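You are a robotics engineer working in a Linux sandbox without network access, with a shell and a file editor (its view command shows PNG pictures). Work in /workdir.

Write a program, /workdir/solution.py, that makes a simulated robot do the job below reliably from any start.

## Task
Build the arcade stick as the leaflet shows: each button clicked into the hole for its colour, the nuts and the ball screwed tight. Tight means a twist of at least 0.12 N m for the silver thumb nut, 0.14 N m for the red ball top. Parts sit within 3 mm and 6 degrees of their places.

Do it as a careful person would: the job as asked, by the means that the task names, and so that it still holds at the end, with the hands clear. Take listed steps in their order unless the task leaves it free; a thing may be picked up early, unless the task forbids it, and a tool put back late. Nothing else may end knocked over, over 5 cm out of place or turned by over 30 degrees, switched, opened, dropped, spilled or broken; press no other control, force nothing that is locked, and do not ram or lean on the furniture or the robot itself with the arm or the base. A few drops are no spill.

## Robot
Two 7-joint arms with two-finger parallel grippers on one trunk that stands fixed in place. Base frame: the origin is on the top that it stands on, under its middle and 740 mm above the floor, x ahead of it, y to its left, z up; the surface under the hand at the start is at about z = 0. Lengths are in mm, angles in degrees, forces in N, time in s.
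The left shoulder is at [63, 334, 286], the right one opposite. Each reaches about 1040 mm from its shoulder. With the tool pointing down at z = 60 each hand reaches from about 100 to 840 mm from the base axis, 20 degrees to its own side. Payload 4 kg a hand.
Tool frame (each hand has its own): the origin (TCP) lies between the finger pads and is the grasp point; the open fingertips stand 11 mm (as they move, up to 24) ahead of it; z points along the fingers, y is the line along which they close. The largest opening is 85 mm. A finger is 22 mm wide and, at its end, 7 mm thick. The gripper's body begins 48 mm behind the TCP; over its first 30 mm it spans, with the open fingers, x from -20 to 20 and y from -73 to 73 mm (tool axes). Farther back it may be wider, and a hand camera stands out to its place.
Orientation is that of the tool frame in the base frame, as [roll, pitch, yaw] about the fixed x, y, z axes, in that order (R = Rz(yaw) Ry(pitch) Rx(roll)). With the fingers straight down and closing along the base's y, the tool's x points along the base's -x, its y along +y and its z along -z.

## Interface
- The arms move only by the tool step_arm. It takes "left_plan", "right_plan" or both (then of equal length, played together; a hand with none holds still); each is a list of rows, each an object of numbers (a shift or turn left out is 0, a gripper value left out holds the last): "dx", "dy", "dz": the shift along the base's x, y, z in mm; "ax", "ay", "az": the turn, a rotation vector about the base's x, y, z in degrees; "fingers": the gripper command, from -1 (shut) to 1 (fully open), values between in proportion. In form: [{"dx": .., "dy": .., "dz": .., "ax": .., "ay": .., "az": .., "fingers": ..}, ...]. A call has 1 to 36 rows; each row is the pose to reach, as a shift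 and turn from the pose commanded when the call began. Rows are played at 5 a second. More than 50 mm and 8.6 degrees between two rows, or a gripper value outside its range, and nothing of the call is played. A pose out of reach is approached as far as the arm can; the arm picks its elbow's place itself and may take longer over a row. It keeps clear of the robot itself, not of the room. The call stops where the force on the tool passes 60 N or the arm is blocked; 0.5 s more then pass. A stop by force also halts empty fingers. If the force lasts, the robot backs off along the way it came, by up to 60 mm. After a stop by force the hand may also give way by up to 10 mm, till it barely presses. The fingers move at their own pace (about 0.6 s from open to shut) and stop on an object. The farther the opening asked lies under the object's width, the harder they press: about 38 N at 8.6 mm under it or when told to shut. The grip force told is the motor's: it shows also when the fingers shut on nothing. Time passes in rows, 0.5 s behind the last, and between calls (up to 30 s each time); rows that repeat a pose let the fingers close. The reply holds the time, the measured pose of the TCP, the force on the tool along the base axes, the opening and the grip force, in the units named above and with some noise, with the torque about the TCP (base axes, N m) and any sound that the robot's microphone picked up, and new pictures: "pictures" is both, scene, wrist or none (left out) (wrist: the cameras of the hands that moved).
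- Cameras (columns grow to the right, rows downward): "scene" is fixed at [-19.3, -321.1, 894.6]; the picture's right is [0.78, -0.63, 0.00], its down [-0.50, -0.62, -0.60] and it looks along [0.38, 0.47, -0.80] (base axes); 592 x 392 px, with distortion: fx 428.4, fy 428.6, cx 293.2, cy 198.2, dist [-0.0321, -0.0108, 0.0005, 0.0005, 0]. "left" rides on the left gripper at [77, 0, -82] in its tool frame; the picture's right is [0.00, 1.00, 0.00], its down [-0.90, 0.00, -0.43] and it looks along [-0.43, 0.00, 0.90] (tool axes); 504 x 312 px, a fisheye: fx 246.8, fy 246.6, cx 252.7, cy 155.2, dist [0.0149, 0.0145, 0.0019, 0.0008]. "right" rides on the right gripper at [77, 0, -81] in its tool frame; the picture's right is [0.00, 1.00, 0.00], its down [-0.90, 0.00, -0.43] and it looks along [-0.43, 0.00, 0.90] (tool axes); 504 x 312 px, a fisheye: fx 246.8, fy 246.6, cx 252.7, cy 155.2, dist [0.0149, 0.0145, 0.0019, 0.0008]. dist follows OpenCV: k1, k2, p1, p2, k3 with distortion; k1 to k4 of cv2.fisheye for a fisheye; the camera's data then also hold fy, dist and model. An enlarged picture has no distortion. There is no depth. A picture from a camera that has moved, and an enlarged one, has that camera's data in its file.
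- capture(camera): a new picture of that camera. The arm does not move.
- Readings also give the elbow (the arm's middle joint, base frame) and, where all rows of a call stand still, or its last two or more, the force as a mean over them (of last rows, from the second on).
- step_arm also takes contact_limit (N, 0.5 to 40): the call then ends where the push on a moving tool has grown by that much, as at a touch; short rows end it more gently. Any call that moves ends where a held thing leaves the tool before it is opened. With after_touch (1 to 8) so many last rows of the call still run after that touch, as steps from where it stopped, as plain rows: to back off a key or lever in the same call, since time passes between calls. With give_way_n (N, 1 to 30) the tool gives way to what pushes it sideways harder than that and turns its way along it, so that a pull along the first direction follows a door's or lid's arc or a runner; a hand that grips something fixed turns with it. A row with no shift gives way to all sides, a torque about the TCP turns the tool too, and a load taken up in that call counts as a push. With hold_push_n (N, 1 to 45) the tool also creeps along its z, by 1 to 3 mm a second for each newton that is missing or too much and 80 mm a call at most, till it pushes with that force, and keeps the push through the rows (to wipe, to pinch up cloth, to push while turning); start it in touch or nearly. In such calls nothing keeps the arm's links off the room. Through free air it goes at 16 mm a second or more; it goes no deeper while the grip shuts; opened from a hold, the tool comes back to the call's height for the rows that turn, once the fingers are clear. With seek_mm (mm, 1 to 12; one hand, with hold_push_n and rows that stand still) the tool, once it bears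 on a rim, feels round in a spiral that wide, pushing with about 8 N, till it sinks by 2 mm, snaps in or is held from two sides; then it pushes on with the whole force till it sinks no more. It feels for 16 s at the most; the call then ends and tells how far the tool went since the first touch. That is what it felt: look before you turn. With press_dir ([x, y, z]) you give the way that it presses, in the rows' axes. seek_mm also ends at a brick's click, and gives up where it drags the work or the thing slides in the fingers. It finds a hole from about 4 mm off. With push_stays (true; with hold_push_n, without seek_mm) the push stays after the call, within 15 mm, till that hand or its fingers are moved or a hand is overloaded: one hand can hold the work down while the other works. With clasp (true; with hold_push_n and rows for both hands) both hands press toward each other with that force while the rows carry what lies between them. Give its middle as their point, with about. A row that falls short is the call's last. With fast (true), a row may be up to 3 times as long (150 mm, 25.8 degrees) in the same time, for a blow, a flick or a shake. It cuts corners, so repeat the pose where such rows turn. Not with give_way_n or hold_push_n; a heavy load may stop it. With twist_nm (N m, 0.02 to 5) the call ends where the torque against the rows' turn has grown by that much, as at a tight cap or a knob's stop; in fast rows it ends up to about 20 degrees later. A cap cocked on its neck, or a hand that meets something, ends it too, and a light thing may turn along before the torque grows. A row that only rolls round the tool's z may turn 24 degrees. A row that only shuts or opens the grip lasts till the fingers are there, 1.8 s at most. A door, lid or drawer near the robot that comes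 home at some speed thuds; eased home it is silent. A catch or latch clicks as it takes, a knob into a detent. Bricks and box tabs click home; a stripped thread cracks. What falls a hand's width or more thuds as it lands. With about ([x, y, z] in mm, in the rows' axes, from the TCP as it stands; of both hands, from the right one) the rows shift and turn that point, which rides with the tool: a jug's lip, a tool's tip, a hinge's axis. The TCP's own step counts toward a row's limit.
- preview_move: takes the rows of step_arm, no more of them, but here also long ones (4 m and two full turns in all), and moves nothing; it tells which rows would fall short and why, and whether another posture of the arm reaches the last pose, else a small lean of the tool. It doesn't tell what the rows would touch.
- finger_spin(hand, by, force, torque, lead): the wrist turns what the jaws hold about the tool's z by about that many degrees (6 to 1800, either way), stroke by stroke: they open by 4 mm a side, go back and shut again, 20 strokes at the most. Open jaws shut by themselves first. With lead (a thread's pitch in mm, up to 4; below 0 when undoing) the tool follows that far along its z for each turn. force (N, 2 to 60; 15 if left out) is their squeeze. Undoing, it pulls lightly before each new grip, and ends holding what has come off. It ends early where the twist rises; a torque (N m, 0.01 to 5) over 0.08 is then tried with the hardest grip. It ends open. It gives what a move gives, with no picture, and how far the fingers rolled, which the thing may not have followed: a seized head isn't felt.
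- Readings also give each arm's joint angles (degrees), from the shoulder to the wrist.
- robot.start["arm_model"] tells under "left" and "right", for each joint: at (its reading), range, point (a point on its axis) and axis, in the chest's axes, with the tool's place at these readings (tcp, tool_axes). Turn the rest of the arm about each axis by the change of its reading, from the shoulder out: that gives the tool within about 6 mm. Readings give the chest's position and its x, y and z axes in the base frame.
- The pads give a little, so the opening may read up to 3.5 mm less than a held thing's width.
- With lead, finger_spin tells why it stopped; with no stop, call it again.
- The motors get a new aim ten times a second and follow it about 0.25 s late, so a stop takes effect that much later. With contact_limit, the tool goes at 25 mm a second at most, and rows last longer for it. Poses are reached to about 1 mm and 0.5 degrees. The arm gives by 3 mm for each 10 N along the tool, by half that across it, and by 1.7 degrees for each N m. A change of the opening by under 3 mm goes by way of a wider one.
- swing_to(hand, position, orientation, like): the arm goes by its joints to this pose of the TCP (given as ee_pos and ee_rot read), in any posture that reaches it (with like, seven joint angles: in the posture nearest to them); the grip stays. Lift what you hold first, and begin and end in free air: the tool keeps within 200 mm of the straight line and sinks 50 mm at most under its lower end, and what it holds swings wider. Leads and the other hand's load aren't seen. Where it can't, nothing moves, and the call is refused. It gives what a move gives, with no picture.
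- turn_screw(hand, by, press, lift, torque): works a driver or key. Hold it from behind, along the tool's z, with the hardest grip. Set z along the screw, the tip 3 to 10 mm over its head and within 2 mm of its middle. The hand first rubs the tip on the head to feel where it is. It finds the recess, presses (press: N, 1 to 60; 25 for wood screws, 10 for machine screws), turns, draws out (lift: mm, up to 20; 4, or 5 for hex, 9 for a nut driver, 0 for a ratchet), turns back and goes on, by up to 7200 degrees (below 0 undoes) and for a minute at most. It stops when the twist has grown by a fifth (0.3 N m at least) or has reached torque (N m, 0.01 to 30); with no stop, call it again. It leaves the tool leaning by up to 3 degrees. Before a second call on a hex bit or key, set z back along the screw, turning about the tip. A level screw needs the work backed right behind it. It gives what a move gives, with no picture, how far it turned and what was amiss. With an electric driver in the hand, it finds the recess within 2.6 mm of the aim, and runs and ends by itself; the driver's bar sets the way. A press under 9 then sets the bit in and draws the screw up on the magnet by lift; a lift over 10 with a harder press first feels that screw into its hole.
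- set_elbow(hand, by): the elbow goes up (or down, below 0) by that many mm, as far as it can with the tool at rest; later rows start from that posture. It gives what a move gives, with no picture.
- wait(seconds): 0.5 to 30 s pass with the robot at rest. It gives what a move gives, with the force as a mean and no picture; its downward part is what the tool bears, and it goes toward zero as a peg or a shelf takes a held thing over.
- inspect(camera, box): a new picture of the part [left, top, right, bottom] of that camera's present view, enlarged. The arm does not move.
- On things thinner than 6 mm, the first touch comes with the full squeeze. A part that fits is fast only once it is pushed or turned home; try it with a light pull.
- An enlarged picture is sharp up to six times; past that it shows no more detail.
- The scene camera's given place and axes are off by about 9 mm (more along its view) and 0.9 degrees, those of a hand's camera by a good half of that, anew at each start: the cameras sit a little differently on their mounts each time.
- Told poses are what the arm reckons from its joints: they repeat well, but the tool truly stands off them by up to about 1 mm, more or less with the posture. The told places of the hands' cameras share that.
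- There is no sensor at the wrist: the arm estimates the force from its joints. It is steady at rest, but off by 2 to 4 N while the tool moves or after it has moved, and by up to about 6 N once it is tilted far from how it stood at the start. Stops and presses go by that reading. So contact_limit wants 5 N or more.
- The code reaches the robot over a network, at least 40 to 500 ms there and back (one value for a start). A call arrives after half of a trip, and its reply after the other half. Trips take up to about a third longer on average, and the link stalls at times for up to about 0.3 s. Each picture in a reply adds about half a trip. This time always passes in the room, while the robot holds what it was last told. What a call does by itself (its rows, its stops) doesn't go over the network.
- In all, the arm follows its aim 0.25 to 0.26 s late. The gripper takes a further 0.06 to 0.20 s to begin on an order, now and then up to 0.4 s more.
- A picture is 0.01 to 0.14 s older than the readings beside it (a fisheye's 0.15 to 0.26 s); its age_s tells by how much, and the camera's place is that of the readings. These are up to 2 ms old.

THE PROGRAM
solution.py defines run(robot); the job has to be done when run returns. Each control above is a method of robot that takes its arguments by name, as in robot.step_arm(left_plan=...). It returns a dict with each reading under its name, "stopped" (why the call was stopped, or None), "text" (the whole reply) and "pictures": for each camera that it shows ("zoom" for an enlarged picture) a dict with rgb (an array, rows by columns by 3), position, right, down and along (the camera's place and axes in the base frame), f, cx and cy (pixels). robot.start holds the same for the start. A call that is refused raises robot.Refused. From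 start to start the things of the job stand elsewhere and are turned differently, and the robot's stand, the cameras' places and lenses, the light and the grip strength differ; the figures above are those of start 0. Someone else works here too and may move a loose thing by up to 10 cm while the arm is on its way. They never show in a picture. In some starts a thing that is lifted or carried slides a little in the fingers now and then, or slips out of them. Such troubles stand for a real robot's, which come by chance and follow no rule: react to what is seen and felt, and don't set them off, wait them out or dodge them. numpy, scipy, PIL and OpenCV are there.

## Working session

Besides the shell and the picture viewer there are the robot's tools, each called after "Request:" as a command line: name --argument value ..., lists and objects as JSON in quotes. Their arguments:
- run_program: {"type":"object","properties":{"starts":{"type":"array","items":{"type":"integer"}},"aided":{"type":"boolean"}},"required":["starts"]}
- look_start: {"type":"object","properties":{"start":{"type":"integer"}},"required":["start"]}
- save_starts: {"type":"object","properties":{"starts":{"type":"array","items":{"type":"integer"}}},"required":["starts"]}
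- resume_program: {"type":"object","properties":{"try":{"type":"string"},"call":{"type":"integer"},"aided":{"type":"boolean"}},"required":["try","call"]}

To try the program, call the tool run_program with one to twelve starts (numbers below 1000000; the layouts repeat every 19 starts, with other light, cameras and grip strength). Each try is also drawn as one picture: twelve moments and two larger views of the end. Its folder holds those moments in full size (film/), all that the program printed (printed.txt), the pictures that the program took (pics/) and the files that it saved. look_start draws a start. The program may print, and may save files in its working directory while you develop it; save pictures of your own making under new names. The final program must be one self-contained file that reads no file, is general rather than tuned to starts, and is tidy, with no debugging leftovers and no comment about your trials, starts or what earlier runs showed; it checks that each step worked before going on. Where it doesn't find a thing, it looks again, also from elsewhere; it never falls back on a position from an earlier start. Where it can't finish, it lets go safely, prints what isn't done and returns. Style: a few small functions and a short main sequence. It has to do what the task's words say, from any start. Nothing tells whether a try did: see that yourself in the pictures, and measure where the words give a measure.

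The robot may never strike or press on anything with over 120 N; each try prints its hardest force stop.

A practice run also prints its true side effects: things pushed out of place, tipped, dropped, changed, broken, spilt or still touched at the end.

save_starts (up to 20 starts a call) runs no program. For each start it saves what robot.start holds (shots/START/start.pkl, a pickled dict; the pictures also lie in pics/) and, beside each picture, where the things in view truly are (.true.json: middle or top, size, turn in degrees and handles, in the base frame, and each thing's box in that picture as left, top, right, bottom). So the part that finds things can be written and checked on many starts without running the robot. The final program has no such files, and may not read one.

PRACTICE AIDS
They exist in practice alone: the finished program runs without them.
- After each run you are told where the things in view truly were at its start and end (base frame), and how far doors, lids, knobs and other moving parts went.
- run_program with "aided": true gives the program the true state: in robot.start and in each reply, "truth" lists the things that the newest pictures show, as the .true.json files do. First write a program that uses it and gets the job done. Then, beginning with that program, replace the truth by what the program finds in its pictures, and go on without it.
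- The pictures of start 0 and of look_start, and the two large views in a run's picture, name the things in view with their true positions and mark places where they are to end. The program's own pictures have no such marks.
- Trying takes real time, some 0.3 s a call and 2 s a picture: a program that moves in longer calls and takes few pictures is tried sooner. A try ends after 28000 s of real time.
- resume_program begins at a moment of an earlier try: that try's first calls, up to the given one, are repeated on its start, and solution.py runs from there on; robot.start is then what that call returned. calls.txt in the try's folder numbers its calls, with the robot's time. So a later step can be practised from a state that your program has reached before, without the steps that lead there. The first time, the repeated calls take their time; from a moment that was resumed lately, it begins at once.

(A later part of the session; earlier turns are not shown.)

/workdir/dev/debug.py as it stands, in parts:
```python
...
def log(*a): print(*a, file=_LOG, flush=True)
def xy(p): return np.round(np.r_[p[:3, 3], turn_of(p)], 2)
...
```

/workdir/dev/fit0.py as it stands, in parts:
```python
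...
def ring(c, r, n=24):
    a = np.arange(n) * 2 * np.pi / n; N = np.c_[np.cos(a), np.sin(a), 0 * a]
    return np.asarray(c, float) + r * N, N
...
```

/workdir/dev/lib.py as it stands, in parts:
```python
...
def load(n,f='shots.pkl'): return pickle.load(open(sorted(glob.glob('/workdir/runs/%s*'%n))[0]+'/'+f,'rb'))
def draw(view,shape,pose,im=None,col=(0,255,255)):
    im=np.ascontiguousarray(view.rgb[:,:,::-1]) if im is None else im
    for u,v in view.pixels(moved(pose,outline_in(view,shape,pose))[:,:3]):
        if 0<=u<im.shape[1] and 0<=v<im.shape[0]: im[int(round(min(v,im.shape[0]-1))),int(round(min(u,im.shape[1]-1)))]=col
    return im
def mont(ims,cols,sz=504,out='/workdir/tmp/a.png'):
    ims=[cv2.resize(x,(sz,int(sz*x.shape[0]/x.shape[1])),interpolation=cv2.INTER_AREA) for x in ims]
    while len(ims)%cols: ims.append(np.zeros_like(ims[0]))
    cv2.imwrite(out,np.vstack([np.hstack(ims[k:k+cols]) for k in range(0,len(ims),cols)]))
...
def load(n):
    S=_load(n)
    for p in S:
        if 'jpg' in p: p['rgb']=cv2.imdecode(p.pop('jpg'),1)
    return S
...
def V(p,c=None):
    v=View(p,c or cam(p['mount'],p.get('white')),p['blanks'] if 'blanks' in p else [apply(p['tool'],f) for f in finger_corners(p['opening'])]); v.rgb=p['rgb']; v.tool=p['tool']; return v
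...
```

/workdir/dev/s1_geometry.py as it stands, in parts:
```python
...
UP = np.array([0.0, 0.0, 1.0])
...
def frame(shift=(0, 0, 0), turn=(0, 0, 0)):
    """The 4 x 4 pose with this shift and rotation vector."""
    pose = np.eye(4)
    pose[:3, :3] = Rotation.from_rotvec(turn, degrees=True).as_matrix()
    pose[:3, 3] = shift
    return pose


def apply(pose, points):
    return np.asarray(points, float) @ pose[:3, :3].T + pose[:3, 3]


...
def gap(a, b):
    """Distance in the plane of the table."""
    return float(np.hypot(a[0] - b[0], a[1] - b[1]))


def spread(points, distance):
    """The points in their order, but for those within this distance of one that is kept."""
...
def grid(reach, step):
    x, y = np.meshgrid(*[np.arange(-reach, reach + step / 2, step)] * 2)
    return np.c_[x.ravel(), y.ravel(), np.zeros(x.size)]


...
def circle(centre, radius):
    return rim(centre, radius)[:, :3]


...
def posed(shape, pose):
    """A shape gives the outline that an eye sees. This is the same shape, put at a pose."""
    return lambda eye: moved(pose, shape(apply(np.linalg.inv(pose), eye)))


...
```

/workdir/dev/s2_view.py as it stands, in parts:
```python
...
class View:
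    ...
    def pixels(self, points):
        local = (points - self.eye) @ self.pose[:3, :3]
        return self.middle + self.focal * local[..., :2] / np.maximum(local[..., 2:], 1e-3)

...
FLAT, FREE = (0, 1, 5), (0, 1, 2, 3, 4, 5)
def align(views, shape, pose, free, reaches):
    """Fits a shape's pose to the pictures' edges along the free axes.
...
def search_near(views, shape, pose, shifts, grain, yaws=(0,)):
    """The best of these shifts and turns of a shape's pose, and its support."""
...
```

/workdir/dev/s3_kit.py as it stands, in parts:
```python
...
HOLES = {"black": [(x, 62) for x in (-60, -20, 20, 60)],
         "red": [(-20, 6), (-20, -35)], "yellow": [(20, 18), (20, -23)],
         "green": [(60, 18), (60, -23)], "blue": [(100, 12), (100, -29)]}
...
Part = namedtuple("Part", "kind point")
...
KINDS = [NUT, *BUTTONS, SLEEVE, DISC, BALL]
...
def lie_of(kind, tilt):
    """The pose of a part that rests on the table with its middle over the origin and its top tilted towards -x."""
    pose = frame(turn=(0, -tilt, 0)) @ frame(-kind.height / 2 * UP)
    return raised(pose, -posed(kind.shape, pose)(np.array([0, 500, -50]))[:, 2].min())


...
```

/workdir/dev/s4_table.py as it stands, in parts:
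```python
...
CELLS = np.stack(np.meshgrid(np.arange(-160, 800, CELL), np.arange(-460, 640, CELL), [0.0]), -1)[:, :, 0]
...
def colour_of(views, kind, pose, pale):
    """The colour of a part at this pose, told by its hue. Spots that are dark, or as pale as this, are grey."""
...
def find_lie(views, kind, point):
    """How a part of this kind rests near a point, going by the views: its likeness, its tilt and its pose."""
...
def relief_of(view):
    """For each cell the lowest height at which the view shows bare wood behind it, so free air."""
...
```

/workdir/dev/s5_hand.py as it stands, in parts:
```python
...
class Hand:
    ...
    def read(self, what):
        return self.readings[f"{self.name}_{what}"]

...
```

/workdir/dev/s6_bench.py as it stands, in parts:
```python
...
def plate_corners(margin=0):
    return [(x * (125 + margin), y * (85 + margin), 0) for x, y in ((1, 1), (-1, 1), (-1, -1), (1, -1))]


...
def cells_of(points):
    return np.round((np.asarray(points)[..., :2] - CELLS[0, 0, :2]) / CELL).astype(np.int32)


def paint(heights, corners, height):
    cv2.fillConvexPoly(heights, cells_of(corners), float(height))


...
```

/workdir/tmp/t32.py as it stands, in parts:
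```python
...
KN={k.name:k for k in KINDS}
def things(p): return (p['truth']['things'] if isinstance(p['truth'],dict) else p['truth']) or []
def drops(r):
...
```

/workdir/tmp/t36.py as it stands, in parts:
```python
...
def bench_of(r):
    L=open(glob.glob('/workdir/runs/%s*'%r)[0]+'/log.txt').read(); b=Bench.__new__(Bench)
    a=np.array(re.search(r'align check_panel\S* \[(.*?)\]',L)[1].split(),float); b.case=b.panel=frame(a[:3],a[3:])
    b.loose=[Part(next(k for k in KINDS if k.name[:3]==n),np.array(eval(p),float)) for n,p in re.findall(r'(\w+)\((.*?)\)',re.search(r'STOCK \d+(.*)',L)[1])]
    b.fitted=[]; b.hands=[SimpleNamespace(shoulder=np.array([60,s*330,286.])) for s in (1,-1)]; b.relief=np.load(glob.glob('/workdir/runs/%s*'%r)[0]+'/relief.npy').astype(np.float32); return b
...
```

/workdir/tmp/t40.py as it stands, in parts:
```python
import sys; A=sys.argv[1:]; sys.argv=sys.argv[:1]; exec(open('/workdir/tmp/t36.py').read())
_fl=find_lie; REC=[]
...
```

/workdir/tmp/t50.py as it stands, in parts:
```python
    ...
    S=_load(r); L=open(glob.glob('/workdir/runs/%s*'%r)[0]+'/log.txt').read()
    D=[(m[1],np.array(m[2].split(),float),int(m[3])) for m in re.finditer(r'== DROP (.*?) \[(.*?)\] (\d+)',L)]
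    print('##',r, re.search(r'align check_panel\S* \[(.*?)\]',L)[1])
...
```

View /workdir/tmp/a.png

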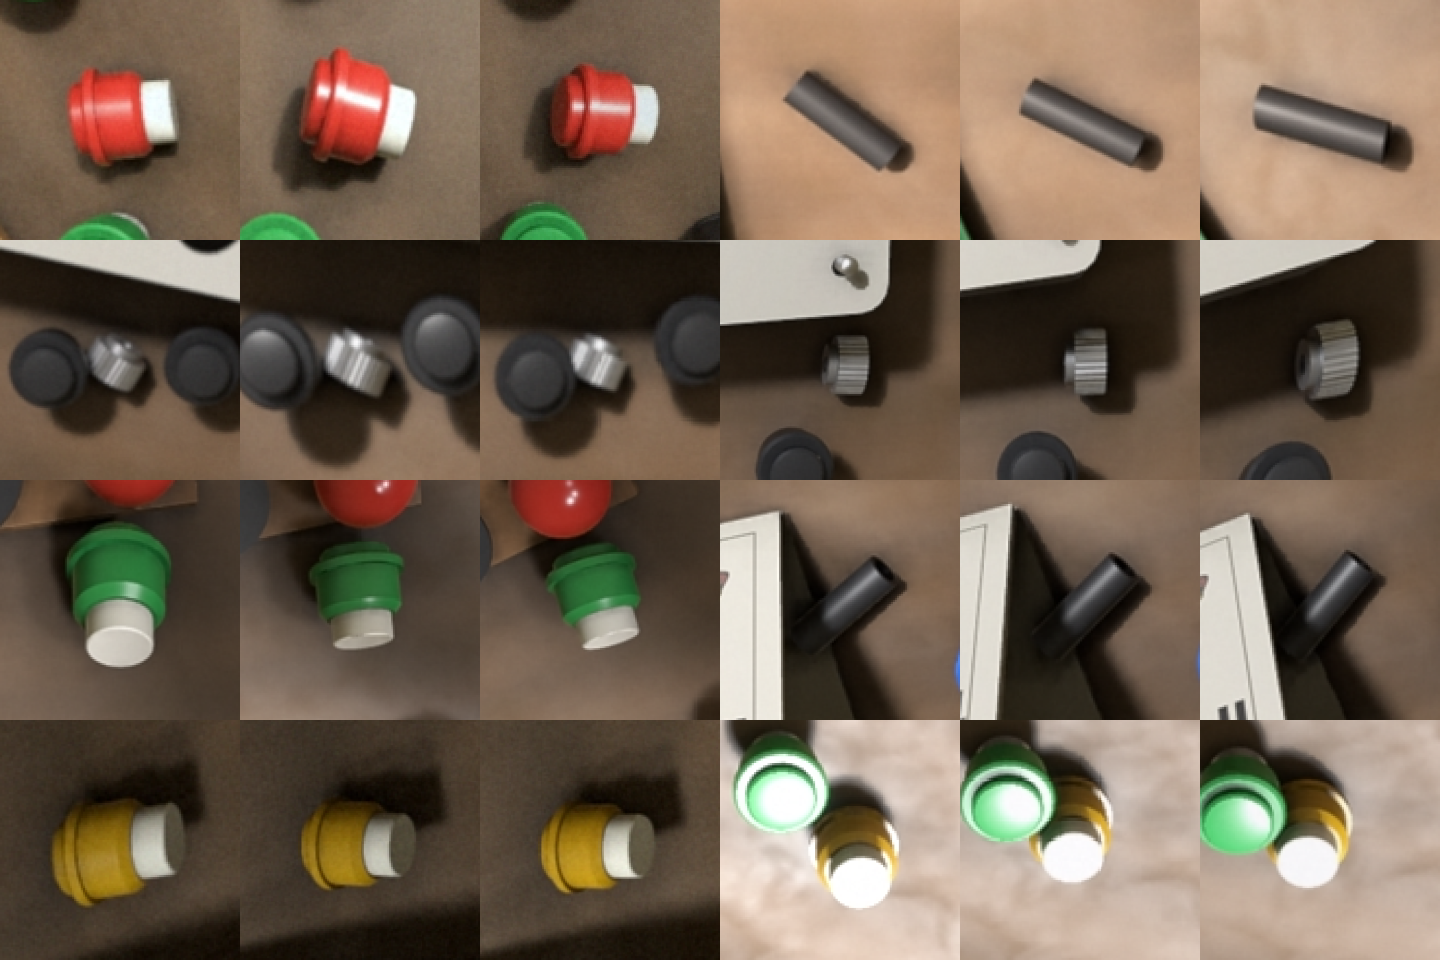

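```bash
cd /workdir && cat > tmp/t54.py <<'EOF'
__name__='x'; exec(open('/workdir/tmp/t32.py').read())
C=[('024_start57',75,'red button',(375,-38,15)),('024_start66',47,'thumb nut',(396,94,10)),('024_start71',28,'thumb nut',(382,213,10)),('024_start71',90,'green button',(422,-126,20)),('024_start57',79,'yellow button',(599,-181,19)),('024_start71',86,'yellow button',(70,-155,15))]
ims=[]; cache={}
for r,k,n,c in C:
    S=cache.get(r) or cache.setdefault(r,load(r)); views=[V(p) for p in S[k:k+3]]; kind=KN[n]; c=np.array(c,float); point=c*(1,1,0)
    print(r,n,[ [(t['centre'],t['tilt'],t['yaw']) for t in things(p) if gap(t['centre'],c)<15] for p in S[k:k+3]]); best=[]
    for tilt in (0,*kind.tilts,130):
        shape, yaws = posed(kind.shape, lie_of(kind, tilt)), range(0, 360, 12 if tilt % 180 else 360)
        place,s0 = search_near(views, shape, frame(point), grid(16, 2), 1.5, yaws)
        place = align(views, shape, place, FLAT, (2, 1, 0.7))[0]
        support = search_near(views, shape, place, grid(0.5, 0.5), 0.8)[1] / kind.par
        pose = place @ lie_of(kind, tilt); print('   ',tilt,'%.2f %.2f'%(s0,support),colour_of(views, kind, pose, 0.3),xy(place)[[0,1,5]],[round(search_near([v], shape, place, grid(2, 0.5), 0.8)[1]/kind.par,2) for v in views]); best.append((support,pose))
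    pose=max(best,key=lambda b:b[0])[1]
    for v in views:
        im=draw(v,kind.shape,pose); u=v.pixels(c).astype(int); h=int(35*v.focal/np.linalg.norm(v.eye-c)); im=cv2.copyMakeBorder(im,400,400,400,400,0); u=np.clip(u+400,h,np.array(im.shape[1::-1])-h); ims.append(im[u[1]-h:u[1]+h,u[0]-h:u[0]+h])
mont(ims,6,240)
EOF
python3 tmp/t54.py
```

```text
024_start57 red button [[([375.0, -38.0, 15.0], 80, 27.0)], [([375.0, -38.0, 15.0], 80, 27.0)], [([375.0, -38.0, 15.0], 80, 27.0)]]
    0 0.35 0.39 red [373.12 -40.15 -10.24] [np.float64(0.45), np.float64(0.39), np.float64(0.4)]
    80 0.41 0.44 red [ 378.69  -39.74 -121.35] [np.float64(0.49), np.float64(0.43), np.float64(0.47)]
    180 0.38 0.39 red [375.2  -41.31  -2.09] [np.float64(0.43), np.float64(0.41), np.float64(0.56)]
    130 0.42 0.45 red [ 379.1   -42.25 -134.69] [np.float64(0.48), np.float64(0.51), np.float64(0.53)]
024_start66 thumb nut [[([396.0, 94.0, 10.0], 90, -110.0)], [([396.0, 94.0, 10.0], 90, -110.0)], [([396.0, 94.0, 10.0], 90, -110.0)]]
    0 0.44 0.53 grey [396.43  93.09 -47.76] [np.float64(0.58), np.float64(0.56), np.float64(0.56)]
    44 0.49 0.51 grey [396.53  98.4   92.46] [np.float64(0.52), np.float64(0.61), np.float64(0.48)]
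    90 0.57 0.41 grey [ 392.8    85.57 -178.29] [np.float64(0.54), np.float64(0.42), np.float64(0.63)]
    180 0.57 0.59 grey [395.92  89.9  -15.29] [np.float64(0.54), np.float64(0.66), np.float64(0.65)]
    130 0.49 0.56 grey [395.89  97.3  -87.59] [np.float64(0.57), np.float64(0.58), np.float64(0.54)]
024_start71 thumb nut [[([382.0, 213.0, 10.0], 90, -6.0)], [([382.0, 213.0, 10.0], 90, -6.0)], [([382.0, 213.0, 10.0], 90, -6.0)]]
    0 0.47 0.49 grey [383.43 216.6   -6.05] [np.float64(0.48), np.float64(0.6), np.float64(0.48)]
    44 0.53 0.55 grey [381.7  215.68 161.62] [np.float64(0.6), np.float64(0.51), np.float64(0.65)]
    90 0.61 0.61 grey [ 393.65  198.39 -167.6 ] [np.float64(0.54), np.float64(0.68), np.float64(0.73)]
    180 0.45 0.39 grey [383.73 216.28  43.38] [np.float64(0.44), np.float64(0.5), np.float64(0.51)]
    130 0.55 0.46 grey [379.15 214.09  -3.15] [np.float64(0.47), np.float64(0.57), np.float64(0.46)]
024_start71 green button [[([422.0, -126.0, 20.0], 117, 86.0)], [([422.0, -126.0, 20.0], 117, 86.0)], [([422.0, -126.0, 20.0], 117, 86.0)]]
    0 0.33 0.35 green [ 424.57 -126.11  -19.27] [np.float64(0.36), np.float64(0.45), np.float64(0.37)]
    80 0.30 0.32 green [ 433.61 -124.01    6.09] [np.float64(0.28), np.float64(0.29), np.float64(0.45)]
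    180 0.34 0.37 green [ 430.21 -125.78  -27.55] [np.float64(0.3), np.float64(0.42), np.float64(0.43)]
    130 0.56 0.66 green [ 422.19 -124.71  178.89] [np.float64(0.8), np.float64(0.55), np.float64(0.62)]
024_start57 yellow button [[([599.0, -181.0, 19.0], 131, 41.0)], [([599.0, -181.0, 19.0], 131, 41.0)], [([599.0, -181.0, 19.0], 131, 41.0)]]
    0 0.59 0.64 yellow [ 592.68 -180.8    12.82] [np.float64(0.66), np.float64(0.72), np.float64(0.73)]
    80 0.42 0.38 yellow [ 600.05 -164.77   84.41] [np.float64(0.35), np.float64(0.41), np.float64(0.45)]
    180 0.51 0.54 yellow [ 595.02 -183.13   -7.79] [np.float64(0.56), np.float64(0.57), np.float64(0.59)]
    130 0.61 0.79 yellow [ 597.27 -182.66   11.91] [np.float64(0.81), np.float64(0.79), np.float64(0.81)]
024_start71 yellow button [[([66.0, -163.0, 15.0], 180, -118.0)], [([72.0, -150.0, 15.0], 180, -118.0)], [([72.0, -150.0, 17.0], 178, -118.0)]]
    0 0.30 0.31 yellow [  80.94 -149.51   14.48] [np.float64(0.51), np.float64(0.26), np.float64(0.33)]
    80 0.28 0.31 green [  70.07 -140.01 -128.75] [np.float64(0.28), np.float64(0.37), np.float64(0.35)]
    180 0.26 0.32 yellow [  76.5  -149.8    17.82] [np.float64(0.36), np.float64(0.37), np.float64(0.51)]
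    130 0.30 0.42 yellow [  86.34 -138.28   90.89] [np.float64(0.34), np.float64(0.62), np.float64(0.54)]
```

View /workdir/tmp/a.png

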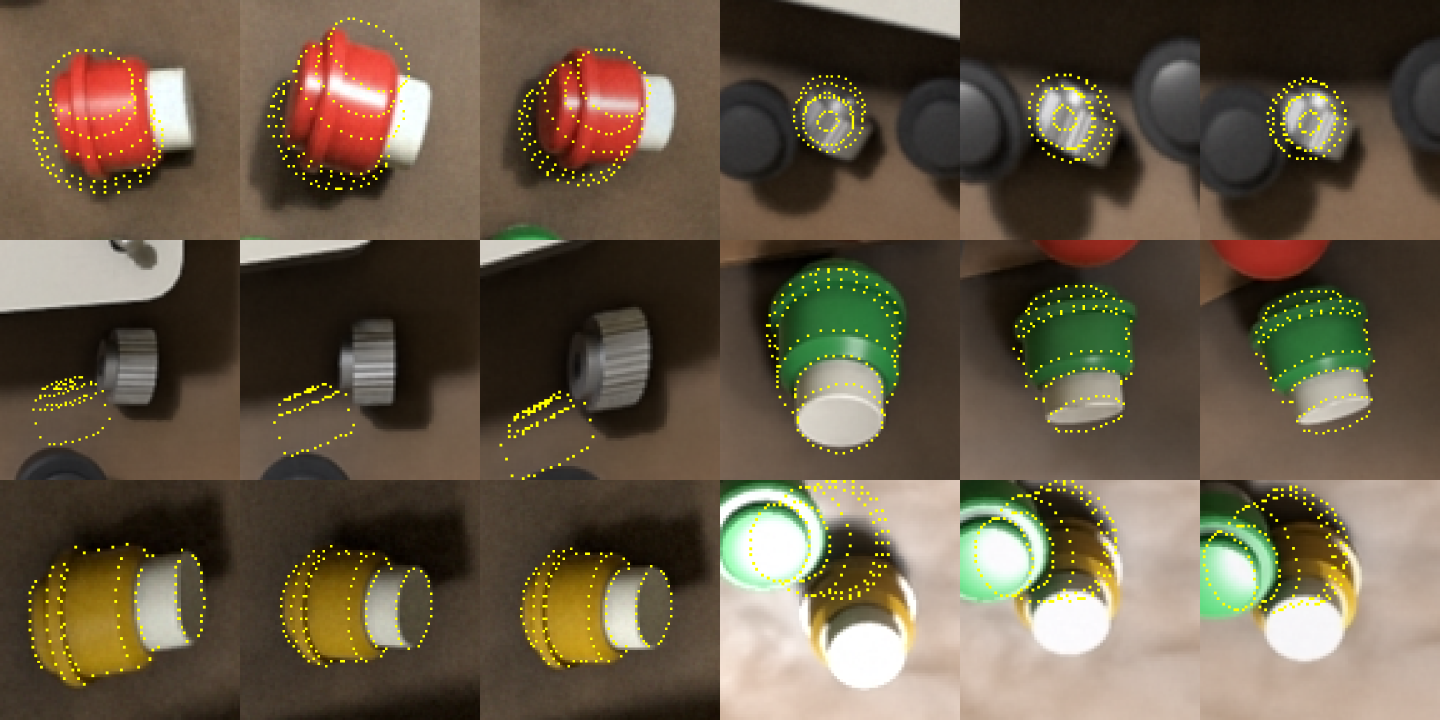

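```bash
cd /workdir && cat > tmp/t55.py <<'EOF'
__name__='x'; exec(open('/workdir/tmp/t32.py').read())
C=[('024_start57',75,'red button',(375,-38,15),80),('024_start66',47,'thumb nut',(396,94,10),90),('024_start71',28,'thumb nut',(382,213,10),90),('024_start71',90,'green button',(422,-126,20),125),('024_start57',79,'yellow button',(599,-181,19),130)]
ims=[]; cache={}
for r,k,n,c,tilt in C:
    S=cache.get(r) or cache.setdefault(r,load(r)); views=[V(p) for p in S[k:k+3]]; kind=KN[n]; c=np.array(c,float); point=c*(1,1,0)
    shape=posed(kind.shape, lie_of(kind, tilt))
    place,s=search_near(views,shape,frame(point),grid(4,0.5),0.8,range(0,360,3)); print(r,n,'%.2f'%(s/kind.par),xy(place),[round(float(search_near([v], shape, place, grid(3, 0.5), 0.8,(-4,0,4))[1]/kind.par),2) for v in views], [np.round((search_near([v], shape, place, grid(3, 0.5), 0.8)[0]-place)[:2,3],1).tolist() for v in views], 'px/mm %.1f'%(views[0].focal/np.linalg.norm(views[0].eye-c)))
    pose=place@lie_of(kind,tilt)
    for v in views:
        im=draw(v,kind.shape,pose); u=v.pixels(c).astype(int); h=int(30*v.focal/np.linalg.norm(v.eye-c)); im=cv2.copyMakeBorder(im,400,400,400,400,0); u=np.clip(u+400,h,np.array(im.shape[1::-1])-h); ims.append(im[u[1]-h:u[1]+h,u[0]-h:u[0]+h])
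mont(ims,6,240)
EOF
python3 tmp/t55.py
```

```text
024_start57 red button 0.49 [375.  -41.5   0.    0.    0.  153. ] [0.74, 0.69, 0.74] [[-2.5, 1.0], [1.0, 0.5], [-0.5, 0.0]] px/mm 1.3
024_start66 thumb nut 0.62 [395.5  92.    0.    0.    0.  162. ] [0.5, 0.7, 0.74] [[0.5, 0.0], [0.0, 0.5], [0.0, 0.5]] px/mm 1.5
024_start71 thumb nut 0.61 [382.5 213.5   0.   -0.   -0.  -93. ] [0.65, 0.76, 0.54] [[0.0, 0.5], [0.5, 0.0], [-1.0, 0.5]] px/mm 1.5
024_start71 green button 0.81 [ 423.  -125.5    0.     0.     0.   177. ] [0.93, 0.75, 0.82] [[-0.5, 0.5], [0.0, 0.0], [0.5, 0.5]] px/mm 1.4
024_start57 yellow button 0.79 [ 597.5 -183.     0.     0.     0.    12. ] [0.81, 0.79, 0.81] [[0.0, -0.5], [-0.5, 0.5], [-0.5, 0.0]] px/mm 1.2
```

View /workdir/tmp/a.png

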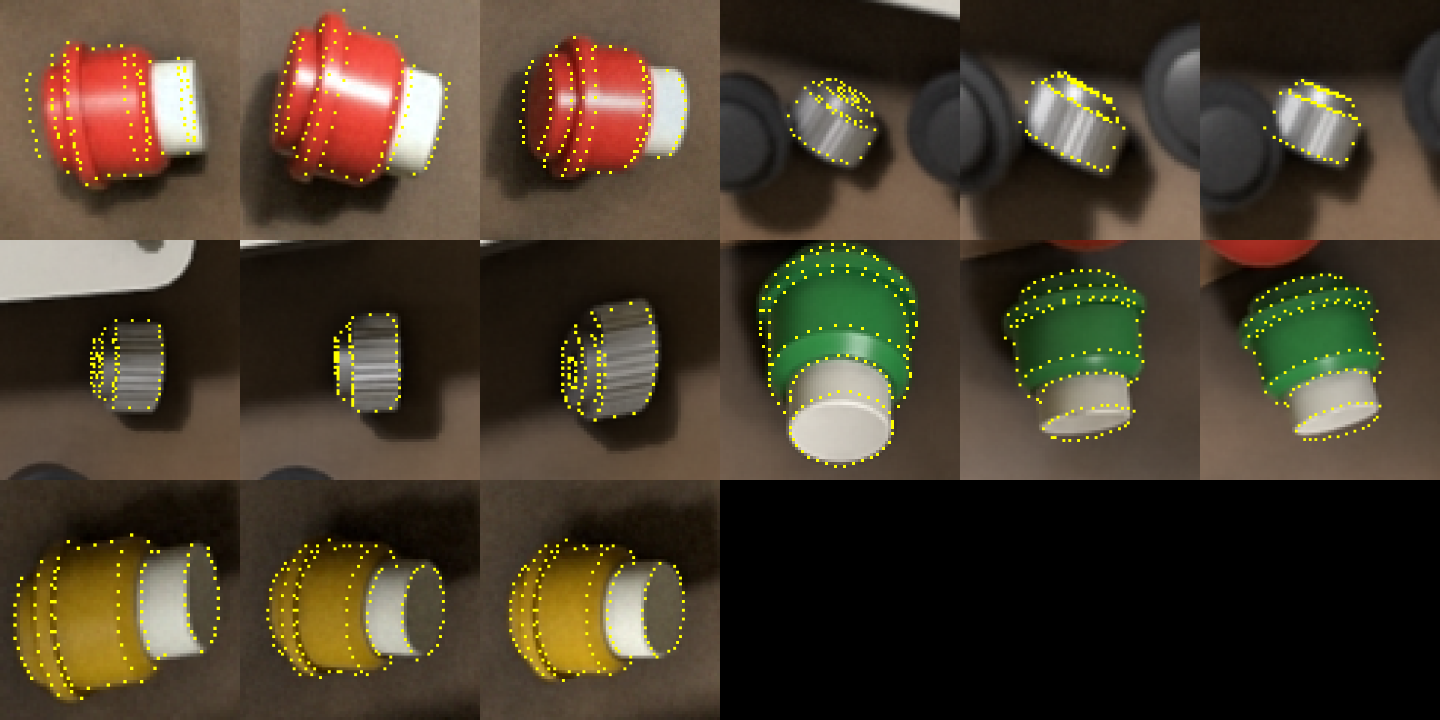

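```bash
cd /workdir && grep -B4 "SETBACK seize" runs/024_start57/log.txt | sed -E "s/, /,/g; s/ +/ /g; s/<stand_up//" | cut -c1-170; n=$(grep -n "black button s0.99 tilt 180" runs/024_start57/log.txt | cut -d: -f1); tail -n +$n runs/024_start57/log.txt | grep -v "search_near\|align\|COLOUR" | sed -n 2,22p | sed -E "s/, /,/g; s/ +/ /g; s/; the commanded pose.*//; s/<stand_up//; s/ e \[.*j7 [-0-9]+//" | cut -c1-150; grep -B3 "SETBACK descend<pick_fallen" runs/024_start66/log.txt | head -4 | sed -E "s/, /,/g; s/ +/ /g; s/<stand_up//" | cut -c1-170;  grep -B3 "SETBACK descend<pick_fallen" runs/024_start57/log.txt | head -4 | sed -E "s/, /,/g; s/ +/ /g; s/<stand_up//" | cut -c1-170
```

```text
#247 descend<pick_fallen l t 571.6 [468.8,14.7,71.4] [179.7,20.0,-179.9] F [1.2,-0.5,1.2] w 36.8 0.1 e [231,138,619] j3 5 j7 108 
#248 descend<pick_fallen l t 574.7 [470.2,12.9,30.3] [-179.7,20.2,-179.8] F [1.6,0.2,5.1] w 37.1 0.3 e [242,110,595] j3 8 j7 105 
#249 grip<seize<pick_fallen l t 575.9 [470.4,11.2,32.3] [-179.5,20.2,-179.9] F [-0.1,-0.2,8.8] w 23.1 25.8 e [242,111,596] j3 8 j7 105 
#250 grip<release<seize l t 577.4 [470.2,11.2,32.6] [-179.5,20.2,-179.9] F [-0.5,0.8,0.0] w 41.3 0.1 e [242,112,596] j3 8 j7 105 
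!! SETBACK seize<pick_fallen the fingers did not close on a black button
--
#268 descend<pick_fallen l t 622.6 [472.6,10.1,71.3] [-180.0,19.9,179.8] F [-0.4,-0.2,0.4] w 36.8 0.1 e [237,141,617] j3 3 j7 108 
#269 descend<pick_fallen l t 625.6 [472.6,9.7,30.3] [-179.7,20.1,179.8] F [1.3,0.7,5.5] w 36.8 0.2 e [248,113,594] j3 6 j7 104 
#270 grip<seize<pick_fallen l t 626.6 [473.0,9.0,32.2] [-179.8,19.9,179.8] F [-0.6,2.8,8.1] w 23.1 26.1 e [248,115,595] j3 6 j7 104 
#271 grip<release<seize l t 628.2 [472.9,9.2,31.6] [-179.8,19.9,179.8] F [1.0,1.0,0.2] w 41.3 0.1 e [248,115,594] j3 6 j7 104 
!! SETBACK seize<pick_fallen the fingers did not close on a black button
#214 swing<travel<pick_fallen l t 481.4 [240.0,159.7,169.6] [179.9,0.0,69.6] F [2.3,-0.1,0.0] w 85.0 0.1 
#215 swing<travel<pick_fallen l t 483.5 [454.2,152.7,170.0] [180.0,20.1,119.9] F [0.5,0.8,-0.1] w 85.0 0.0 
#216 descend<pick_fallen l t 488.1 [454.3,152.4,72.3] [179.9,20.1,119.8] F [0.9,1.9,1.1] w 37.1 0.0 
#217 descend<pick_fallen l t 491.1 [455.0,152.2,26.7] [180.0,20.1,120.3] F [0.1,1.4,0.4] w 37.1 0.1 
#218 grip<seize<pick_fallen l t 492.4 [455.1,152.3,26.9] [180.0,20.1,120.3] F [0.5,1.2,1.1] w 27.3 25.9 
#219 rise<pick_fallen l t 493.6 [454.7,152.3,42.5] [180.0,20.1,120.3] F [-0.7,2.2,-1.3] w 27.3 25.8 
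#220 rise<pick_fallen l t 495.2 [454.7,152.5,170.8] [180.0,20.1,120.3] F [0.3,1.9,0.3] w 27.3 25.7 
 pick_fallen stand_up<recover lean -62 foot [-15.42 -0.47 19.49]
#221 swing<travel<approach l t 501.7 [431.4,175.5,170.3] [179.9,-62.1,68.9] F [-0.6,-0.4,-0.9] w 27.3 25.8 
#223 descend<put_down l t 507.7 [432.0,175.6,40.4] [-179.9,-62.0,68.7] F [-0.8,-1.1,-0.1] w 27.3 25.8 
#224 put_down<recover l t 509.5 [432.9,175.6,33.6] [-179.3,-61.6,68.3] F [0.3,0.0,3.2] w 27.3 25.9 STOP stopped in row 6 (left hand): the force on the
#225 grip<release<put_down l t 510.5 [433.7,175.8,33.7] [-179.3,-61.8,68.4] F [1.2,0.2,3.0] w 41.6 0.0 
#226 rise<put_down l t 511.8 [432.1,175.4,48.2] [-179.7,-62.0,68.6] F [-1.6,-0.6,0.2] w 42.0 0.1 
#227 rise<put_down l t 513.4 [432.2,175.5,170.0] [-179.6,-61.8,68.5] F [-0.6,-0.9,0.7] w 42.0 0.1 
#228 grip<rise<put_down l t 514.6 [432.3,175.6,169.8] [-179.6,-62.0,68.6] F [-0.8,-0.7,0.4] w 85.0 0.0 
#229 swing<travel<view_from l t 519.9 [409.5,185.1,166.8] [180.0,0.2,37.4] F [-1.0,2.0,0.1] w 85.0 0.2 
#230 shot 61 view_from<views_round<close_views
#231 swing<travel<view_from l t 521.8 [359.5,159.6,169.7] [-180.0,-0.3,30.0] F [-0.3,0.3,1.2] w 85.0 0.0 
#232 swing<travel<view_from l t 528.5 [409.9,185.1,166.9] [-179.9,0.1,-82.4] F [-0.3,0.6,0.2] w 85.0 0.0 
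#233 shot 62 view_from<views_round<close_views
 find_lie stand_up<recover black button s0.48 tilt 0 at [434.23 186.77 17. ] hd 3
#344 swing<travel<pick_fallen r t 860.5 [164.8,2.9,169.7] [-179.9,19.9,14.1] F [-0.2,0.1,-0.9] w 85.2 0.1 e [152,-179,668] j3 1 j7 -36 
#345 descend<pick_fallen r t 865.0 [164.9,2.5,75.8] [-179.9,19.9,14.1] F [-1.0,1.6,2.4] w 43.7 0.0 e [189,-126,630] j3 -1 j7 -32 
#346 descend<pick_fallen r t 868.0 [164.8,2.7,40.4] [180.0,19.8,14.1] F [-0.4,1.8,3.9] w 43.7 0.1 e [204,-104,610] j3 -2 j7 -30 STOP stopped in row 12 (right hand): the f
!! SETBACK descend<pick_fallen the right hand met something on its way down
#122 swing<travel<pick_fallen l t 287.0 [374.9,106.8,169.8] [179.8,20.1,5.5] F [-0.9,1.2,2.0] w 85.0 0.1 e [258,239,646] j3 -1 j7 -27 
#123 descend<pick_fallen l t 291.6 [374.4,106.8,72.3] [-179.9,20.0,6.0] F [0.5,2.3,1.3] w 29.0 0.1 e [307,216,607] j3 -1 j7 -25 
#124 descend<pick_fallen l t 292.8 [374.4,106.6,70.6] [-179.8,20.0,6.0] F [-0.3,1.9,2.3] w 29.0 0.0 e [308,215,606] j3 -1 j7 -25 STOP stopped in row 3 (left hand): the fo
!! SETBACK descend<pick_fallen the left hand met something on its way down
```

```bash
cd /workdir && rm -rf dev_bak5 && cp -r dev dev_bak5 && cat > tmp/t56.py <<'EOF'
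__name__='x'; exec(open('/workdir/tmp/t32.py').read())
NAME={'silver thumb nut':'thumb nut','lever sleeve':'sleeve',**{c+' arcade button':c+' button' for c in HOLES}}
cases=[]
for r in ('023_start57','023_start61','023_start68','023_start69'):
    for d in drops(r):
        if d.t and d.kind.tilts: cases.append((r,d.kind.name,d.near,d.t))
for r in ('024_start57','024_start66','024_start71','024_start73'):
    S=load(r); L=open(glob.glob('/workdir/runs/%s*'%r)[0]+'/log.txt').read().split('\n'); last=None
    for l in L:
        m=re.match(r'#\d+ shot (\d+)',l)
        if m: last=int(m[1])
        m=re.match(r'\s+find_lie stand_up\S* (.*?) s(\S+) tilt (\d+) at \[(.*?)\]',l)
        if m and 'black' not in m[1]:
            at=np.array(m[4].split(),float); ts=[t for t in things(S[last]) if NAME.get(t['name'])==m[1] and gap(t['centre'],at)<20]
            cases.append((r,m[1],S[last-1:last+1],ts[0] if ts else dict(centre=at,tilt=None,yaw=0)))
        elif m: cases.append((r,m[1],S[last-1:last+1],dict(centre=np.array(m[4].split(),float),tilt='b%s/%s'%(m[2],m[3]),yaw=0)))
for c in cases:
    for p in c[2]: p['truth']=None
pickle.dump(cases,open('/workdir/tmp/near.pkl','wb')); print(len(cases))
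EOF
python3 tmp/t56.py; cat > tmp/t57.py <<'EOF'
exec(open('/workdir/dev/lib.py').read()); KN={k.name:k for k in KINDS}
cases=pickle.load(open('/workdir/tmp/near.pkl','rb')); t0=time.time(); out=[]
for r,n,near,t in cases:
    if t['tilt']==0 and len(out)%3: out.append(None); continue
    v=[V(p) for p in near]; k=KN[n]; c=np.array(t['centre'],float)
    sc,tilt,pose=find_lie(v,k,c*(1,1,0)+(4,-5,0)); e=gap(apply(pose,k.height/2*UP),c)
    out.append('%s %s T%s: %.2f/%d e%.0f'%(r[-2:],n[:5],t['tilt'],sc,tilt,e))
out=[o for o in out if o]
for i in range(0,len(out),4): print(' | '.join(o.ljust(34) for o in out[i:i+4]))
print(time.time()-t0)
EOF
python3 tmp/t57.py
```

```text
74
57 thumb T0: 1.07/0 e1             | 57 thumb T0: 1.00/0 e2             | 57 red b T80: 0.93/80 e1           | 57 yello T178: 0.95/180 e2        
57 blue  T80: 0.88/80 e2           | 61 thumb T0: 1.05/0 e1             | 61 thumb T0: 1.06/0 e1             | 61 red b T178: 1.02/180 e1        
61 yello T131: 0.37/80 e9          | 61 green T80: 0.72/80 e1           | 61 blue  T80: 0.81/80 e2           | 68 thumb T0: 1.05/0 e0            
68 thumb T180: 0.79/180 e1         | 68 thumb T0: 1.05/0 e0             | 68 red b T80: 0.99/80 e0           | 68 yello T178: 1.00/180 e0        
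68 green T90: 0.78/80 e2           | 69 thumb T0: 1.05/0 e1             | 69 thumb T180: 0.84/180 e1         | 69 sleev T0: 1.17/0 e1            
69 yello T80: 1.04/80 e0           | 69 green T80: 0.92/80 e1           | 69 blue  T178: 1.08/180 e0         | 57 thumb T180: 0.82/180 e2        
57 thumb T180: 0.82/180 e2         | 57 thumb T180: 0.83/180 e2         | 57 black Tb0.68/180: 1.17/0 e23    | 57 black Tb0.99/180: 0.99/180 e0  
57 black Tb0.48/0: 0.47/0 e0       | 57 black Tb1.11/180: 1.11/180 e0   | 57 black Tb1.14/180: 1.14/180 e0   | 57 yello T131: 0.54/180 e4        
57 sleev TNone: 0.48/90 e14        | 57 sleev TNone: 0.36/90 e3         | 66 thumb TNone: 0.62/90 e0         | 66 thumb T90: 0.88/90 e1          
66 black Tb1.14/0: 1.12/0 e0       | 66 black Tb0.42/180: 0.67/180 e19  | 66 red b T80: 1.01/80 e1           | 66 yello T80: 0.90/80 e1          
66 yello T80: 0.88/80 e1           | 66 yello T80: 0.89/80 e1           | 71 thumb T90: 0.68/90 e1           | 71 thumb T180: 0.81/180 e2        
71 thumb T90: 0.71/90 e1           | 71 thumb TNone: 0.21/90 e13        | 71 thumb TNone: 0.00/0 e11         | 71 thumb TNone: 0.61/90 e0        
71 black Tb0.53/180: 0.53/180 e0   | 71 black Tb1.00/80: 1.00/80 e0     | 71 black Tb0.38/180: 0.41/180 e7   | 71 black Tb1.07/80: 1.07/80 e0    
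71 black Tb0.46/180: 0.45/180 e1   | 71 black Tb0.49/180: 0.49/180 e3   | 71 sleev TNone: 0.49/90 e3         | 71 sleev TNone: 0.51/0 e2         
73 thumb T180: 0.99/180 e1        
38.157013177871704
```

```bash
cd /workdir && cat > tmp/t58.py <<'EOF'
import sys; sys.argv=sys.argv[:1]; exec(open('/workdir/tmp/t36.py').read())
NAME={'silver thumb nut':'thumb nut','lever sleeve':'sleeve',**{c+' arcade button':c+' button' for c in HOLES}}
cases=[]
for r in ('023_start57','023_start61','023_start68','023_start69','024_start57','024_start66','024_start71','024_start73'):
    b=bench_of(r); S=load(r); L=open(glob.glob('/workdir/runs/%s*'%r)[0]+'/log.txt').read(); seen=[]
    D=[(m[1],np.array(m[2].split(),float),int(m[3])) for m in re.finditer(r'== DROP (.*?) \[(.*?)\] (\d+)',L)]
    for n,pt,k in D:
        old=[t['centre'] for p in S[:k] for t in things(p) if NAME.get(t['name'])==n]
        b.loose=[p for p in b.loose if gap(p.point,pt)>3]
        new=[t for t in things(S[k+2])+things(S[k+1]) if NAME.get(t['name'])==n and all(np.linalg.norm(np.subtract(t['centre'],o))>4 for o in old)]
        if new and new[0]['centre'][2]>0 and KN[n].tilts:
            if new[0]['tilt']>5: cases.append((r,n,[dict(p,truth=None) for p in S[k:k+3]],new[0],b.case,[(p.kind.name,p.point) for p in b.loose],b.relief.astype(np.int16)))
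            b.loose.append(Part(KN[n],np.array([*new[0]['centre'][:2],0])))
pickle.dump(cases,open('/workdir/tmp/far.pkl','wb')); print(len(cases))
EOF
python3 tmp/t58.py; cat > tmp/t59.py <<'EOF'
exec(open('/workdir/dev/lib.py').read()); KN={k.name:k for k in KINDS}
cases=pickle.load(open('/workdir/tmp/far.pkl','rb')); ims=[]
for r,n,far,t,case,loose,relief in cases:
    v=[V(p) for p in far]; k=KN[n]; c=np.array(t['centre'],float)
    now=np.min([relief_of(x) for x in v],0); fresh=((relief<15)&(now>0)&(now<100)).astype(np.float32)
    paint(fresh,apply(case,plate_corners(4)),0)
    for kn,p in loose: paint(fresh,circle(p,KN[kn].ring[0]+4),0)
    f=cv2.GaussianBlur(fresh,(0,0),4); peaks=(f==cv2.dilate(f,np.ones((11,11))))&(f>0.3); P=spread(CELLS[peaks][np.argsort(-f[peaks])],14); d=[gap(p,c) for p in P] or [999]; i=int(np.argmin(d)); u=cells_of(c)
    print(r[-2:],n[:5],t['tilt'],'rank',i,'of',len(P),'d %.0f'%d[i],'f %.2f'%f[u[1],u[0]],'old',relief[u[1],u[0]],'now',now[u[1],u[0]])
    im=np.dstack([(relief>=15)*90,fresh*255,(now>=100)*90]).astype(np.uint8); cv2.circle(im,tuple(map(int,u)),14,(0,0,255),1); im=cv2.copyMakeBorder(im,150,150,150,150,0); ims.append(im[u[1]:u[1]+300,u[0]:u[0]+300])
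mont(ims,7,215)
EOF
python3 tmp/t59.py
```

```text
29
57 red b 80 rank 0 of 13 d 4 f 0.94 old 0 now 60.0
57 yello 178 rank 8 of 10 d 8 f 0.16 old 15 now 100.0
57 blue  80 rank 1 of 8 d 11 f 0.48 old 0 now 1000.0
61 red b 178 rank 17 of 22 d 26 f 0.10 old 0 now 1000.0
61 yello 131 rank 0 of 4 d 13 f 0.54 old 0 now 100.0
61 green 80 rank 6 of 24 d 23 f 0.29 old 0 now 100.0
61 blue  80 rank 1 of 11 d 30 f 0.22 old 0 now 130.0
68 thumb 180 rank 6 of 16 d 24 f 0.24 old 0 now 1000.0
68 red b 80 rank 4 of 28 d 27 f 0.14 old 15 now 1000.0
68 yello 178 rank 8 of 18 d 51 f 0.00 old 0 now 1000.0
68 green 90 rank 13 of 38 d 13 f 0.24 old 0 now 100.0
69 yello 80 rank 13 of 17 d 30 f 0.00 old 0 now 1000.0
69 green 80 rank 6 of 19 d 64 f 0.00 old 0 now 200.0
69 blue  180 rank 3 of 33 d 12 f 0.64 old 0 now 45.0
57 thumb 180 rank 2 of 8 d 2 f 0.87 old 0 now 45.0
57 red b 80 rank 0 of 8 d 1 f 0.98 old 0 now 60.0
57 yello 131 rank 0 of 6 d 6 f 0.99 old 0 now 60.0
57 green 178 rank 9 of 29 d 20 f 0.15 old 0 now 0.0
57 sleev 90 rank 15 of 35 d 14 f 0.48 old 0 now 60.0
66 thumb 90 rank 6 of 12 d 6 f 0.69 old 0 now 60.0
66 thumb 90 rank 1 of 9 d 17 f 0.90 old 14 now 60.0
66 red b 80 rank 0 of 24 d 10 f 0.88 old 0 now 45.0
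66 yello 80 rank 0 of 22 d 50 f 0.12 old 0 now 1000.0
71 thumb 90 rank 0 of 9 d 19 f 0.79 old 0 now 80.0
71 thumb 180 rank 2 of 19 d 2 f 0.82 old 0 now 60.0
71 yello 178 rank 2 of 12 d 141 f 0.00 old 0 now 1000.0
71 green 117 rank 2 of 24 d 10 f 0.76 old 0 now 80.0
71 sleev 95 rank 5 of 8 d 13 f 0.26 old 0 now 1000.0
73 thumb 180 rank 6 of 25 d 8 f 0.84 old 0 now 60.0
```

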